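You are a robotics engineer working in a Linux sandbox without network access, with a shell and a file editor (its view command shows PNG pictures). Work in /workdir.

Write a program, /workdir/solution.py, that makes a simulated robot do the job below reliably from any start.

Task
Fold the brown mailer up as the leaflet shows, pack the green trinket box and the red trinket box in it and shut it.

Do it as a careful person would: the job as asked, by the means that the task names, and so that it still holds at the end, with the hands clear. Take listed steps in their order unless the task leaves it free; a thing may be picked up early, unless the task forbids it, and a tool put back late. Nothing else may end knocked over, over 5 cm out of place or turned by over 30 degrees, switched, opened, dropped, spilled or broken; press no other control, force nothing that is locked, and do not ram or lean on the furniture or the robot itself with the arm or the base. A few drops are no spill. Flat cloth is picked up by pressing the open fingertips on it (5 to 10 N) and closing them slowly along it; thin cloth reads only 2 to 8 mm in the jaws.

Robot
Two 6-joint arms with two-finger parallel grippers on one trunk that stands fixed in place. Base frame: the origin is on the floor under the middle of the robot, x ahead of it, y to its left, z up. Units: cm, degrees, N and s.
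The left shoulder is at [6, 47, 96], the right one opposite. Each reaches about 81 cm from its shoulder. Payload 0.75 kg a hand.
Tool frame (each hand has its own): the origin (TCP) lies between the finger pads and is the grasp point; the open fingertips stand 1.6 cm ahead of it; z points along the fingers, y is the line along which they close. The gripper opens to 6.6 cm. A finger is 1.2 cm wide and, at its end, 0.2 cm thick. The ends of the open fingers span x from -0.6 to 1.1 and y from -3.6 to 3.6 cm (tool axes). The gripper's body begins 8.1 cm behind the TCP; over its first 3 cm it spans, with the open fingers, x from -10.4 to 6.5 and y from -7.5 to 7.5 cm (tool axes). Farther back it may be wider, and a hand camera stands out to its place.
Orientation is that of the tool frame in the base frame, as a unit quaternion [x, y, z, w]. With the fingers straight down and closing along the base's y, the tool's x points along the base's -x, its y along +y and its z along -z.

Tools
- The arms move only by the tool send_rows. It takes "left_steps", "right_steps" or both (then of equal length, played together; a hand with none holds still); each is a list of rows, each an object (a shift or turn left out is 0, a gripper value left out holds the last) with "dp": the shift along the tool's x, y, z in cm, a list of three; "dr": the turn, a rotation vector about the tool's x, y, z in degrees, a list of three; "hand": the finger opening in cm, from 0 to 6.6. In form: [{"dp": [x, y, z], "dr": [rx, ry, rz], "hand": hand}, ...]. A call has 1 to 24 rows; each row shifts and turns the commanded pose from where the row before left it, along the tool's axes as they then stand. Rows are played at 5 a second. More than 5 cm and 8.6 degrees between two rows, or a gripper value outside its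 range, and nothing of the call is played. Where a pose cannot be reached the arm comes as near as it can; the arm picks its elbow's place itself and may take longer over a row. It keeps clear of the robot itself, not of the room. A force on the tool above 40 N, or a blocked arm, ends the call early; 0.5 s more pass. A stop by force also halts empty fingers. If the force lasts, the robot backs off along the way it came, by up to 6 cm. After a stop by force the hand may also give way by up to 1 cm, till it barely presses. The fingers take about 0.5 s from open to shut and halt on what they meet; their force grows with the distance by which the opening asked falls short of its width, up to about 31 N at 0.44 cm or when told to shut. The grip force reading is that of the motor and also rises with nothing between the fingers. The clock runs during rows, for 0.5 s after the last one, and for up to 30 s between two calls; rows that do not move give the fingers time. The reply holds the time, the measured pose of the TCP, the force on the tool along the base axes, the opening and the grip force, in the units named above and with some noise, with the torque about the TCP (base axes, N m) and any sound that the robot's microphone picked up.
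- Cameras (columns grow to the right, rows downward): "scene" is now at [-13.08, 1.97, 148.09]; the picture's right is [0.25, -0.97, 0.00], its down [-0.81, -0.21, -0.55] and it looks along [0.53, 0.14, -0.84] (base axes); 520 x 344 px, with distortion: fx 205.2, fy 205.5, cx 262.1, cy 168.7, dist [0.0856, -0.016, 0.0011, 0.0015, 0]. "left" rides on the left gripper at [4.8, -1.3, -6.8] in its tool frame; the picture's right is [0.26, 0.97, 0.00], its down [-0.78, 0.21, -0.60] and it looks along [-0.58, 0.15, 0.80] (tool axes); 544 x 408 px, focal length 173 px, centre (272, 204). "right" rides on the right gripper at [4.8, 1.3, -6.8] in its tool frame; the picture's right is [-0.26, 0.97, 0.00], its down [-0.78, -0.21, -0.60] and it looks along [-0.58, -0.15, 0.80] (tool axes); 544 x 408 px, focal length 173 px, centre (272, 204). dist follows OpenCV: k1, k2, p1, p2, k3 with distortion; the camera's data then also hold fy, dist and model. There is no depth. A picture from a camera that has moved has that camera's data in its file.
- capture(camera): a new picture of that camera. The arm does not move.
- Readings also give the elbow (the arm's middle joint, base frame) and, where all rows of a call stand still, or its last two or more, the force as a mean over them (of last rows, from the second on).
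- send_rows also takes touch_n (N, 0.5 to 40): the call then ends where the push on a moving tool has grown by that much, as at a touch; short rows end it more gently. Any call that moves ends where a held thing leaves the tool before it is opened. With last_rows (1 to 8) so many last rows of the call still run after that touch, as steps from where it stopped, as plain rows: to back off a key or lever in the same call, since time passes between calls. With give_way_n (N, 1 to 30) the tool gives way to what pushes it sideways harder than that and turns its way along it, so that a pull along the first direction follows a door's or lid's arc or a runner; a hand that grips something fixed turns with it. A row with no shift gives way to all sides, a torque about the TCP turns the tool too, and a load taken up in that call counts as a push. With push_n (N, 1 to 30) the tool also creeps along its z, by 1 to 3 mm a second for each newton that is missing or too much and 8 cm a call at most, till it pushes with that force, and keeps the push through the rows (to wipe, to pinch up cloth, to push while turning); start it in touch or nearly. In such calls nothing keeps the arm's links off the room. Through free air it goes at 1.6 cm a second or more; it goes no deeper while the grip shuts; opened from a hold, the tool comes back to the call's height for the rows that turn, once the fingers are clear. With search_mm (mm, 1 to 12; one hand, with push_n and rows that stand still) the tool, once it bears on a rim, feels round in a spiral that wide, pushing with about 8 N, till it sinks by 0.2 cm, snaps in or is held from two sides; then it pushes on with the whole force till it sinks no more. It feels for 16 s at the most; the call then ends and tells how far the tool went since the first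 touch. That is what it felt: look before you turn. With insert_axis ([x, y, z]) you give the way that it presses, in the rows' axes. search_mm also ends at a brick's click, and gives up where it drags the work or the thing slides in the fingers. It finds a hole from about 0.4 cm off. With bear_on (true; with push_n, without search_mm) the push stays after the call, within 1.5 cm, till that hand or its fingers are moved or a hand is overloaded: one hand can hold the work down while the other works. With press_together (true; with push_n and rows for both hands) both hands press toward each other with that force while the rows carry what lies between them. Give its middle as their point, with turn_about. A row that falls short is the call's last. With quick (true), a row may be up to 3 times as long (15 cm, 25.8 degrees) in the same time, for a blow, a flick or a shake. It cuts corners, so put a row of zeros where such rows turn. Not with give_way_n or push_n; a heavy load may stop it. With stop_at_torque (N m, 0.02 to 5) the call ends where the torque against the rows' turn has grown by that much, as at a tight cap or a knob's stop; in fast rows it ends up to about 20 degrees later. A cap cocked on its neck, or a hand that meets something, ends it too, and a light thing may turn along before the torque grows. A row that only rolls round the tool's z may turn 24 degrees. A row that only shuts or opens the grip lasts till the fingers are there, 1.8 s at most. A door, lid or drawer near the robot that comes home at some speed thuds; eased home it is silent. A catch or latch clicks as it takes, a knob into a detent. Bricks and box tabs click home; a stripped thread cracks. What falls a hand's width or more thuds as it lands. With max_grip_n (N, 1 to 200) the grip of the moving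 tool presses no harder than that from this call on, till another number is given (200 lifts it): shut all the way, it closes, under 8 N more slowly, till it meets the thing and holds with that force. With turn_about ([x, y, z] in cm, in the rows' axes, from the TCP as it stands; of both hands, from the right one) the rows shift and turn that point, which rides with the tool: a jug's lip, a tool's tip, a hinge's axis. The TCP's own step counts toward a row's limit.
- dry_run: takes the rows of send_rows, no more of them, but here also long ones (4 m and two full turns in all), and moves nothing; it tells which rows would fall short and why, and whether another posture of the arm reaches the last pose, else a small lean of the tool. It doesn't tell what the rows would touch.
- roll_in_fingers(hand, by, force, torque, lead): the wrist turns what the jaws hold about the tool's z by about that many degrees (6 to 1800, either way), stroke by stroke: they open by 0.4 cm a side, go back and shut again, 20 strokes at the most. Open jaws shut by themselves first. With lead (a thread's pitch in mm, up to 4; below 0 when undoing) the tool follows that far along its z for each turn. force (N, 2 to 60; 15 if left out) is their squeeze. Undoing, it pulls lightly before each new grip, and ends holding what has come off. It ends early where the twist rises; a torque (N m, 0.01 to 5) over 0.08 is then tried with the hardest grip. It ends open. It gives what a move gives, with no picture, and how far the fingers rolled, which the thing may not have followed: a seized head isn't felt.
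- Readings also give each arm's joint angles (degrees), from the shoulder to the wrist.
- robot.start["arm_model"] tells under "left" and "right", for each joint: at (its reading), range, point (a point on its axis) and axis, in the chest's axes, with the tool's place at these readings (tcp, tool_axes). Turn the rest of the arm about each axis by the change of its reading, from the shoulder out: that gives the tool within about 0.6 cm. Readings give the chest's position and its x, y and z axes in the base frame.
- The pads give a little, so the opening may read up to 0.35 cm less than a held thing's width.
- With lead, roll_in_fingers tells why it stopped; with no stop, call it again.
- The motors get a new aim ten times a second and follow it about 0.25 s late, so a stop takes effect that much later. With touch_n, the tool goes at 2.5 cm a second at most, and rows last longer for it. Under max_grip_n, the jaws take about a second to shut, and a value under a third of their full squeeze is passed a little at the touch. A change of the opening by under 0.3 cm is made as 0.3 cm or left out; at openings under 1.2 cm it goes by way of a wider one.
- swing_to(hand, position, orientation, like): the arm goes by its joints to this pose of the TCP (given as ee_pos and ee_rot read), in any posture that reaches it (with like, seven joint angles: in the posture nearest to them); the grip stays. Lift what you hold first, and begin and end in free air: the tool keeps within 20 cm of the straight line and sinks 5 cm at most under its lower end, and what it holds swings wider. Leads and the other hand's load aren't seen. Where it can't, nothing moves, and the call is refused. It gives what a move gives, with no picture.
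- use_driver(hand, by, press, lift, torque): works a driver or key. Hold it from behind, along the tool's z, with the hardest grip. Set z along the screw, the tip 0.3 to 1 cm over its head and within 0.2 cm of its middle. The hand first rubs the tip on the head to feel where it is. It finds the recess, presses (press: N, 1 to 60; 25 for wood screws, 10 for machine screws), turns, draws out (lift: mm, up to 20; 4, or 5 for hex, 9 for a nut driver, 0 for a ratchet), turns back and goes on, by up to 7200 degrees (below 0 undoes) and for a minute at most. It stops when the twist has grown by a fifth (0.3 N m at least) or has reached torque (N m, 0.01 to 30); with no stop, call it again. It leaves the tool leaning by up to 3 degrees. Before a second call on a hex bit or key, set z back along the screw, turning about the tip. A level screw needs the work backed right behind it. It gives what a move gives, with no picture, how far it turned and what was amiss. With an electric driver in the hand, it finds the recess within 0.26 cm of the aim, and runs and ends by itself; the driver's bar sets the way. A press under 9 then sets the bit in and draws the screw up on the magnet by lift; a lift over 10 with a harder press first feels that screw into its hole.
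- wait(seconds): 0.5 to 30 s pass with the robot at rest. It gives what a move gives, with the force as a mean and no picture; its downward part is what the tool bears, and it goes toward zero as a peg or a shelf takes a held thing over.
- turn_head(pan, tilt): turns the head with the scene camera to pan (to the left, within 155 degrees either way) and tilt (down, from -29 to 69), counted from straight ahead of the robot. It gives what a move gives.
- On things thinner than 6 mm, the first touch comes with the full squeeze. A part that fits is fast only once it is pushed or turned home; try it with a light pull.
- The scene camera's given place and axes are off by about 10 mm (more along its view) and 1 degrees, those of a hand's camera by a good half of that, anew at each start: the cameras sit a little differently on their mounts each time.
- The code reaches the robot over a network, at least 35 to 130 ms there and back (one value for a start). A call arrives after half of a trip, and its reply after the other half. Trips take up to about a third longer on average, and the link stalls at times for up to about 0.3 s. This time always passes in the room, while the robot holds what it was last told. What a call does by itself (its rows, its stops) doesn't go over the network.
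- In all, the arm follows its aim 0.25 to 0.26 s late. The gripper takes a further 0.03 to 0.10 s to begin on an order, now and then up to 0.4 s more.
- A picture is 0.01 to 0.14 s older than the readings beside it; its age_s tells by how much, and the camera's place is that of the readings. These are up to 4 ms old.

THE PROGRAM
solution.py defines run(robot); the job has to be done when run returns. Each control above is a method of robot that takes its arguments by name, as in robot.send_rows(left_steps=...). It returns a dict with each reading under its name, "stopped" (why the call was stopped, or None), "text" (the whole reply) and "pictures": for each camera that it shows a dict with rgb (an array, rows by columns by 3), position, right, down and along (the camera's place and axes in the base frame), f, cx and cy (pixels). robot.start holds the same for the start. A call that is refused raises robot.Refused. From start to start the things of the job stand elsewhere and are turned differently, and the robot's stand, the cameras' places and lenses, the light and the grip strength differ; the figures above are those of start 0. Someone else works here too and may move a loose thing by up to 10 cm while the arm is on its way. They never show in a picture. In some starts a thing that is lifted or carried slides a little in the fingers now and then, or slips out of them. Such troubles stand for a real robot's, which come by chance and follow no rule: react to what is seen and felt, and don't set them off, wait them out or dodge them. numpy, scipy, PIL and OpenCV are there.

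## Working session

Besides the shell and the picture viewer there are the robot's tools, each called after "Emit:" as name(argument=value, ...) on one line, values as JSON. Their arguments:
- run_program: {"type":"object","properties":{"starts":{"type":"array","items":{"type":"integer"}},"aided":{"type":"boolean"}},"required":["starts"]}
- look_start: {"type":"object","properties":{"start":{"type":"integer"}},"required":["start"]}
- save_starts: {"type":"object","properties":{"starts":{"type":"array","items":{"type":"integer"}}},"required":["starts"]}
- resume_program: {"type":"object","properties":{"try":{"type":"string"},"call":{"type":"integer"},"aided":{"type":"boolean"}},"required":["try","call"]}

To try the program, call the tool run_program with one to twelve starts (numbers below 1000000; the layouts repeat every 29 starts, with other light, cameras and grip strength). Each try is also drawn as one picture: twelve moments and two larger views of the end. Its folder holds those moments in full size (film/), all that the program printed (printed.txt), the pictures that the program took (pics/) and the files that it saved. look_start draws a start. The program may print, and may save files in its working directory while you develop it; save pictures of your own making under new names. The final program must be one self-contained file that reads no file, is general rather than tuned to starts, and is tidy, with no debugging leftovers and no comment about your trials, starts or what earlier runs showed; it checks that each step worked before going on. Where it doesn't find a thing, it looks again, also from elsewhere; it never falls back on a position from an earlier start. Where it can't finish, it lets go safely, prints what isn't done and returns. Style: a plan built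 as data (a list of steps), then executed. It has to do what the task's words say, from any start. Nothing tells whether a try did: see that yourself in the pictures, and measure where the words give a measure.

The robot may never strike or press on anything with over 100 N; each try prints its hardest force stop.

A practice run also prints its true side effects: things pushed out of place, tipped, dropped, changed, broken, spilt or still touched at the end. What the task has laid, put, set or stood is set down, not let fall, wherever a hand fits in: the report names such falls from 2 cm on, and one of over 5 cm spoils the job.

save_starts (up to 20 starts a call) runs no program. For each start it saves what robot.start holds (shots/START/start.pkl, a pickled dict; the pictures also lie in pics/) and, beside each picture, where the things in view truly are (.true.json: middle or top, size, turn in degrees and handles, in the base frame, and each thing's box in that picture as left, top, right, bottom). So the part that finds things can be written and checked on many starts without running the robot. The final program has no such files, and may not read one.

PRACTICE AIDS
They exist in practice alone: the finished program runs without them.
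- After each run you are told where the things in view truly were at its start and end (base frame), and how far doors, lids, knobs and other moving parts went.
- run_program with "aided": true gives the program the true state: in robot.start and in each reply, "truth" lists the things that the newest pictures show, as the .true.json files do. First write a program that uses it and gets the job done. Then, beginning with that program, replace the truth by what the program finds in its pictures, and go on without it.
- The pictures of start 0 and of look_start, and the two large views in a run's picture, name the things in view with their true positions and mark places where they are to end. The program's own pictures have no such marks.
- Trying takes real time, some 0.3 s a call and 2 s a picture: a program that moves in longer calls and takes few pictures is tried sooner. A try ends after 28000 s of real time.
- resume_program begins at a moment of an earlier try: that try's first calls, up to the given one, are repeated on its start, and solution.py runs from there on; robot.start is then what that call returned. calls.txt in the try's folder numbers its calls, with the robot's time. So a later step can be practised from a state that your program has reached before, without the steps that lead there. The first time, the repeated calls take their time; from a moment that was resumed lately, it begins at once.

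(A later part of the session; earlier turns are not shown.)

```bash
cd /workdir; ls v2; wc -c v2/*.py
```

```text
PARTS
arm.py
base.py
board.py
calib.py
ed.py
fold.py
hold.py
kin.py
lib.py
lid.py
main.py
model.py
pack.py
plan.py
rec.py
scene.py
shift.py
sight.py
steps.py
t_chain.py
t_track.py
track.py
util.py
vision.py
  8702 v2/arm.py
  1375 v2/base.py
  5203 v2/board.py
  5375 v2/calib.py
   735 v2/ed.py
 19246 v2/fold.py
  8365 v2/hold.py
  1627 v2/kin.py
   282 v2/lib.py
  6685 v2/lid.py
  2418 v2/main.py
  5198 v2/model.py
  7353 v2/pack.py
 12431 v2/plan.py
 10016 v2/rec.py
  6481 v2/scene.py
  6307 v2/shift.py
  8690 v2/sight.py
  2921 v2/steps.py
   549 v2/t_chain.py
   909 v2/t_track.py
  6368 v2/track.py
  2215 v2/util.py
  8059 v2/vision.py
137510 total
```

```bash
cd /workdir/v2; cat arm.py hold.py
```

```text
TIP = np.array([0.38, 0, 1.51])
STIFF = np.radians([75, 275, 235, 52, 190, 25])
class Trouble(Exception):
    """A step can't go on as planned."""
class NoRoom(Trouble):
    """The hands can't do a step where the mailer lies."""
class NoWay(Trouble):
    """An arm finds no free way."""
class Slipped(Trouble):
    """What the jaws held has left them."""
class Lost(Exception):
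    """The mailer can't be made out in the pictures."""
class Moved(Trouble):
    """A thing isn't where it was seen."""
def jacobian(h, q, point=None):
    p, R, ax, pt = chain(h, q); p = p + R @ TIP if point is None else point
    return np.vstack([np.cross(ax, p - pt).T * math.pi / 180, ax.T])

def wrench(force=None, at=(0, 0, 0), moment=0.0):
    """Force and moment about the point between the fingertips, for a force that acts that far from it."""
    force = np.zeros(3) if force is None else np.asarray(force, float)
    return force if len(force) == 6 else np.r_[force, np.cross(at, force) + moment]

class Arm:
    """One arm. Its poses are true poses of the point between the fingertips."""
    def __init__(s, h):
        s.h = h; s.zero = np.zeros(6); s.base = np.zeros(3); s.tip = TIP.copy(); s.cam_p = CAM_P[h]; s.cam_R = CAM_R[h]
        s.band = np.array([0.28, 0.7, 0.26, 0.2, 0.18, 0.28]); s.planted = s.gripping = False; s.held = None; s.sag = np.zeros(6); s.side = np.zeros(6); s.load = np.zeros(3)
    def read(s, rep):
        s.raw = np.array(rep[s.h + '_ee_pos'], float), Rot.from_quat(rep[s.h + '_ee_rot']).as_matrix()
        j = joints(rep, s.h); p, R = chain(s.h, j)[:2]; J = jacobian(s.h, j, p)[:3]
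        s.q = j + J.T @ np.linalg.solve(J @ J.T + 0.05 * np.eye(3), s.raw[0] - p); s.raw = s.raw[0], chain(s.h, s.q)[1]
        s.opening = rep[s.h + '_opening']; s.force = np.array(rep[s.h + '_ft_force'], float); s.squeeze = rep[s.h + '_grip_force']
    def pose(s, q=None):
        p, R = chain(s.h, (s.q if q is None else q) + s.zero)[:2]; return p + R @ s.tip + s.base, R
    def solve(s, p, R):
        q = ik(s.h, np.asarray(p) - R @ s.tip - s.base, R); return None if q is None else q - s.zero
    def camera(s, q=None):
        p, R = s.pose(q); return p + R @ (s.cam_p - TIP), R @ s.cam_R
    def give(s, q, load):
        return jacobian(s.h, q).T @ (load * np.repeat([180 / math.pi, 1], 3)) / 100 / STIFF
    def aims(s, path, loads):
        """Joint commands that make up for sag and friction and press with the given loads."""
        out, side, last = [], s.side.copy(), s.q
        for q, load in zip(path, loads):
            side = np.clip(side + (q - last) / 0.08, -1, 1) * (not s.planted); last, s.load = q, wrench(load)
            out.append(q + s.give(q, s.load) + s.sag + s.band * side)
        s.side, s.goal = side, last
        return out

class Rig:
    """The robot, seen as two calibrated arms."""
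    def __init__(s, robot):
        s.robot = robot; s.clicks = 0; s.head = None; s.left, s.right = s.arms = Arm('left'), Arm('right'); s.take(robot.start)
        for a in s.arms: s.sync(a)
    def other(s, a): return s.arms[a is s.left]
    def take(s, rep):
        s.clicks += sum(line.count('click') for line in rep.get('text', '').splitlines() if 'heard' in line)
        if 'left_ee_pos' in rep:
            for a in s.arms: a.read(rep)
        record(s, rep)
        return rep
    def sync(s, a):
        a.cmd, a.goal, a.side, a.load = a.raw, a.q.copy(), np.zeros(6), np.zeros(3)
    def swing(s, a, q):
        p, R = chain(a.h, q)[:2]
        s.take(s.robot.swing_to(hand=a.h, position=p.tolist(), orientation=Rot.from_matrix(R).as_quat().tolist(), like=[q[0], q[1], 0, *q[2:]]))
        s.sync(a); a.cmd, a.goal = (p, R), np.array(q, float)
    def script(s, aims):
        """The rows of one call toward the first of these aims, each with the number of its aim. aims: [{arm: (position, axes, opening)}]."""
        script = []
        for i, aim in enumerate(aims):
            gaps = {a: (p - a.cmd[0], rv(R @ a.cmd[1].T)) for a, (p, R, _) in aim.items()}
            parts = math.ceil(max(max(np.linalg.norm(d) / 4.9, np.linalg.norm(w) / 8.4, 0.1) for d, w in gaps.values()))
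            if len(script) + parts > 24: break
            for _ in range(parts):
                script.append((i, {}))
                for a, (d, w) in gaps.items():
                    pos, R = a.cmd; a.cmd = pos + d / parts, rot(w / parts) @ R
                    script[-1][1][a] = row = {'dp': (R.T @ d / parts).tolist(), 'dr': (R.T @ w / parts).tolist()}
                    if aim[a][2] is not None: row['hand'] = float(np.clip(aim[a][2], 0, 6.6))
            for a in aim: a.cmd = aim[a][:2]
        return script
    def play(s, plans, **options):
        """plans: {arm: [(joints, opening or None, load)]}, one entry for each row. A flap that leaves a hand which only pushes it doesn't end them."""
        aims = [{} for _ in range(max(map(len, plans.values())))]; patience = 4
        for a, plan in plans.items():
            joints, openings, loads = zip(*plan, *[(plan[-1][0], None, plan[-1][2])] * (len(aims) - len(plan)))
            for aim, q, opening in zip(aims, a.aims(joints, loads), openings): aim[a] = *chain(a.h, q)[:2], opening
        while aims:
            resting = {a: (*a.cmd, None) for a in s.arms}; script = s.script(aims)
            rep = s.take(s.robot.send_rows(**{a.h + '_steps': [rows[a] for _, rows in script] for a in aims[0]}, **options))
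            stop = rep['stopped'] or ''; short = [a for a in aims[0] if any(k.startswith(a.h + ' hand out of reach') for k in rep)]; slipped = 'held thing left' in stop
            if stop or short: log('STOP', stop[:80], [v for k, v in rep.items() if 'out of reach' in k])
            if slipped and patience and not any(a.gripping and a.h + ' hand' in stop for a in s.arms):
                row = re.search(r'row (\d+)', stop); patience -= 1
                aims = [{**resting, **aim} for aim in aims[script[min(int(row[1]) if row else 24, len(script)) - 1][0]:]]
                for a in s.arms: a.cmd = a.raw
            elif stop or short:
                for a in s.arms if stop else short: s.sync(a)
                raise (Slipped if slipped else Trouble)(stop or 'a pose is out of reach')
            else: aims = aims[script[-1][0] + 1:]
    def rows(s, a, marks, speed=3.5, turn=6.0, straight=True):
        """Rows through the marks (position, axes[, opening[, load]]), straight or by the joints."""
        out, q0, load0 = [], a.goal, wrench(a.load)
        for mark in marks:
            p, R, opening, load = (*mark, None, None)[:4]; load = wrench(load)
            q1 = a.solve(p, R); p0, R0 = a.pose(q0); w = rv(R @ R0.T)
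            if q1 is None: raise Trouble('a pose is out of reach')
            if straight:
                n = max(1, math.ceil(max(np.linalg.norm(p - p0) / speed, np.linalg.norm(w) / turn, np.linalg.norm((load - load0)[:3]) / 4) - 1e-6))
                path = [a.solve(p0 + (p - p0) * t, rot(w * t) @ R0) for t in np.arange(1, n + 1) / n]
                if any(q is None for q in path): raise Trouble('a path is out of reach')
            else:
                path = s.blend(a, q0, q1, speed, turn); n = len(path)
            out += [(q, opening if i == 0 else None, load0 + (load - load0) * (i + 1) / n) for i, q in enumerate(path)]
            q0, load0 = q1, load
        return out
    def blend(s, a, q0, q1, speed=3.5, turn=6.0):
        poses = [a.pose(q0 + (q1 - q0) * t) for t in np.linspace(0, 1, 9)]
        n = max(1, math.ceil(8 * max(max(np.linalg.norm(u[0] - v[0]) / speed, np.linalg.norm(rv(u[1].T @ v[1])) / turn) for u, v in zip(poses, poses[1:]))))
        return [q0 + (q1 - q0) * (i + 1) / n for i in range(n)]
    def move(s, a, marks, speed=3.5, turn=6.0, straight=True, **options):
        a.planted = False
        s.play({a: s.rows(a, marks, speed, turn, straight)}, **options)
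    def settle(s, a, tol=0.1, tries=4):
        """In free air: bring the tool to its goal, and learn how the arm sags here."""
        for _ in range(tries):
            miss = a.goal - a.q; off = jacobian(a.h, a.q) @ miss
            if np.linalg.norm(off[:3]) < tol and np.linalg.norm(off[3:]) < 1.0: return
            a.sag = a.sag + 0.7 * miss; s.play({a: [(a.goal, None, np.zeros(3))]})
    def press(s, a, load, opening=None, **options):
        """Bear with this load on what the fingers touch now."""
        a.goal, a.planted = a.q.copy(), True
        s.play({a: s.rows(a, [(*a.pose(), opening, load)])}, **options)
    def grip(s, a, opening, **options):
        s.play({a: [(a.goal, opening, a.load), (a.goal, None, a.load)]}, **options)
    def picture(s, name): return s.take(s.robot.capture(camera=name))['pictures'][name]

CREASE = {'F': 16.1, 'B': 16.1, 'L': 14.4, 'T': 13.4, 'e': 4.8, 'o': 11.3, 't': 10.7, 'i': 10.7, 'w': 10.1}
def hand_of(name): return -1 if name[0] == 'l' else 1
def springs_to(angle): return max(0.0, 0.58 * (angle - 13))
def moment(name, angle, rest):
    """What it takes (N cm) to bend a crease to that angle from where it rests."""
    peak = 15 + max(rest, 0) / 0.58
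    return CREASE[name[-1]] * (1.4 + 0.002 * angle) * min(1.0, max(0.0, angle - rest) / (peak - rest))
def bending_force(m, shape, names, point, helped=0.0, softness=1.0):
    """The force at a point that holds these creases of the mailer in that shape."""
    _, _, axes, pivots = shape.frames(); levers = np.array([np.cross(axes[IDX[n]], point - pivots[IDX[n]]) for n in names])
    need = np.array([moment(n, shape[n], m[n]) for n in names]) - helped
    return np.linalg.solve(levers.T @ levers + softness * np.eye(3), levers.T @ need)
def lowest(R, opening):
    """The height of the fingers' lowest point, from between the fingertips."""
    return (finger_points(opening) @ R[2]).min()
def bearing(shape, panel, x, y, R, opening=0.0, finger=0):
    """Where the hand is when a finger bears on the panel's outer face at (x, y)."""
    A, t = (v[IDX[panel]] for v in shape.frames()[:2]); p = A @ [x, y, 0] + t - R[:, 1] * finger * opening / 2
    P = finger_points(round(opening, 1)); P = (p + P[P[:, 1] * finger >= 0] @ R.T - t) @ A
    u = np.clip((P[:, :2] + [21, 13]) * 20, 0, 839).astype(int); on = LABELS[u[:, 1], u[:, 0]] == IDX[panel]
    return p - A[:, 2] * (P[on, 2].max(initial=0) + THICK / 2)
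def option(cost, a, make, *values, counted=0.0): return cost + counted, a, functools.partial(make, *values), counted

def finger_holds(a, m, cloud, spots):
    """The shut fingers bear on the floor, or on the top of a finished side wall. spots: (cost, x, y)."""
    def make(p, R, touch):
        p = p - lowest(R, 0) * UP
        return [Mark(p + 2.5 * UP - 0.5 * R[:, 2], R, 0, m, alone=True), Mark(p, R, 0, cloud, touch)]
    for cost, x, y in spots:
        on_wall = abs(x) > 7.5; p = m.at('floor', x, y, 5.55 if on_wall else THICK / 2)
        touch = [n for n in NAMES if n[0] == 'lr'[x > 0] and n[1] != 'w'] if on_wall else ('floor', 'B', 'table')
        for lean, R in attitudes((0, 14, 28), 180) if on_wall else attitudes((0, 14, 28, 42), 45):
            R = m.R @ R; effort = reach_cost(a, p, R)
            if effort < 3: yield option(cost + (lean / (30 if on_wall else 34)) ** 2, a, make, p, R, touch, counted=effort)
def wall_holds(a, m, cloud, spots):
    """The jaws take the front wall from above and press it down. spots: (cost, x)."""
    upright = m.copy(F=max(m['F'], 87))
    def make(x, R):
        p = m.at('F', x, -9.0)
        return [Mark(p - 4 * R[:, 2], R, 2.6, m, alone=True), Mark(p, R, 2.6, m, ('F',), alone=True), Mark(upright.at('F', x, -9.0), R, 0.3, cloud, ('F',))]
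    for (cost, x), side, out, flip in itertools.product(spots, (0, 15, -15, 30, -30, 42, -42), (0, 10), (1, -1)):
        yield option(cost + (side / 33) ** 2 + out / 30, a, make, x, m.R @ rot([out, 0, 0]) @ rot([0, side, 0]) @ frame(-UP, y=[0, flip, 0]))
def holds(m, floor=(), wall=()):
    def options(a, stroke):
        cloud = joined([k.m for k in stroke.marks]); return [*finger_holds(a, m, cloud, floor), *wall_holds(a, m, cloud, wall)]
    return options

def stand_by(rig, w, a, margin=1.5):
    p = np.array([30, 3 - 39 * SIGN[a.h], 105.0]); travel(rig, w, a, a.solve(p, stance(a.h, p, 5, 0, 0)), margin=margin)
def stance(h, p, lean, swing, spin):
    """Tool axes at p: leaning away from the shoulder, swung to the left of that, and spun about the fingers."""
    d = np.asarray(p) - SH[h]
    return Rz(math.degrees(math.atan2(d[1], d[0]))) @ rot([swing, -lean, 0]) @ np.diag([-1.0, 1, -1]) @ Rz(spin)
def approach(rig, w, stroke):
    """Bring the hand to the start of its stroke."""
    a = stroke.arm; travel(rig, w, a, stroke.postures[0].q, stroke.marks[0].opening); rig.settle(a, 0.15)
def begin(rig, w, stroke):
    """Take the other arm away if it is in the way, go to the start and see that the mailer hasn't moved meanwhile."""
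    b = rig.other(stroke.arm)
    if Posture(b, b.q, b.opening).apart(sweep(stroke.postures)) < 2.5: stand_by(rig, w, b)
    approach(rig, w, stroke); check_still(rig, w)
def bear_down(rig, a, force):
    load = force
    for _ in range(3):
        rig.press(a, -load * UP)
        if abs(a.force[2] - force) < 3: break
        load = min(force + 10, load + 0.8 * (force - a.force[2]))
def take(rig, a, mark):
    """Go in with open jaws and shut them."""
    rig.move(a, [mark], speed=1.2); rig.settle(a); rig.grip(a, 0, max_grip_n=200); a.gripping = True
def hold_down(rig, w, hold, force):
    a, last = hold.arm, hold.marks[-1]; begin(rig, w, hold)
    if len(hold.marks) == 2: rig.move(a, [(last.p + 0.7 * UP, last.R)], speed=0.8)
    else: take(rig, a, hold.marks[1])
    rig.move(a, [(last.p, last.R, None, -6 * UP)], speed=0.4); bear_down(rig, a, force); trace(rig, a, 'hold')
def withdraw(rig, a, *shifts):
    """Stop pushing, then shift the hand."""
    p, R = a.pose(); a.goal = a.q.copy(); rig.move(a, [(p + shift, R) for shift in (0, *shifts)], speed=1.5)
def release(rig, a, opening, distance):
    """Stop pushing, open the jaws where they are and draw them back."""
    a.goal, a.gripping = a.q.copy(), False; rig.move(a, [a.pose()]); rig.grip(a, opening); withdraw(rig, a, -distance * a.pose()[1][:, 2])
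def let_go(rig, hold):
    if len(hold.marks) == 2: withdraw(rig, hold.arm, 3 * UP)
    else: release(rig, hold.arm, 2.6, np.linalg.norm(hold.marks[0].p - hold.marks[1].p) + 0.5)
def beside(rig, w, stroke, options):
    """With the mailer held: see where it lies now, fit the stroke to that and go to its start."""
    glance(rig, w); stroke = choose_beside(rig, w, stroke.arm, options(w.m)); describe(w, stroke); approach(rig, w, stroke)
    return stroke.marks

def between(a, marks):
    """Steps through the marks, with the jaws moving a little at a time."""
    steps = []
    for k in marks:
        p, R, opening, load = steps[-1] if steps else (*a.pose(a.goal), a.opening, wrench(a.load)); turn = rv(k.R @ R.T)
        n = 0 if k.opening is None else math.ceil(abs(k.opening - opening) / 0.6 - 0.3)
        steps += [(p + (k.p - p) * t, rot(turn * t) @ R, opening + (k.opening - opening) * t, load + (wrench(k.load) - load) * t) for t in np.arange(1, n) / max(n, 1)]
        steps.append((k.p, k.R, k.opening, wrench(k.load)))
    return steps
def braced(b, load):
    """A row in which the holding arm leans against the other one's push."""
    return b.goal, None, np.r_[-0.6 * load[:2], b.load[2]]
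def stretched(rows, n): return [rows[((i + 1) * len(rows) - 1) // n] for i in range(n)]
def pushing(mark, load): return Mark(mark.p, mark.R, mark.opening, mark.m, load=load)
def gripping(marks): return [Mark(k.p, k.R, None, k.m, load=k.load) for k in marks]
def follow(rig, a, marks, most, extra=(0, 0, 0), holder=None, holder_marks=None, **options):
    """Go through the marks; where the hand lags, it pushes harder, by up to most newtons. Returns that extra force."""
    a.planted = False
    for i, k in enumerate(marks):
        plans = {a: rig.rows(a, between(a, [pushing(k, wrench(k.load) + wrench(extra))]), 0.8)}
        if holder_marks: plans[holder] = stretched(rig.rows(holder, [holder_marks[i]], 0.3), len(plans[a]))
        elif holder: plans[holder] = [braced(holder, load) for _, _, load in plans[a]]
        rig.play(plans, **options); trace(rig, a, 'f x[%s]' % fmt(np.array(extra) @ WORLD[0].m.R, 0), k is marks[-1]); lag = k.p - a.pose()[0]
        if np.linalg.norm(lag) > 3.5 or (k.opening and a.opening > k.opening + 0.3 and a.squeeze > 14): raise Trouble('the %s hand is held up' % a.h)
        J = jacobian(a.h, a.q)[:3] * 180 / math.pi; soft = J @ (J.T / np.degrees(STIFF)[:, None]) / 100
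        extra = extra + 0.6 * np.linalg.solve(soft + 0.05 * np.eye(3), lag); extra *= min(1, most / (np.linalg.norm(extra) + 1e-9))
    return extra
def ease_back(rig, a, marks, holder):
    """Go back through the marks with a fading push, so that the flap doesn't snap."""
    rows = rig.rows(a, between(a, [pushing(k, k.load * ramp(-i, 1 - len(marks), 1)) for i, k in enumerate(marks[::-1])]), 1.5)
    rig.play({a: rows, holder: [braced(holder, load) for _, _, load in rows]})
```

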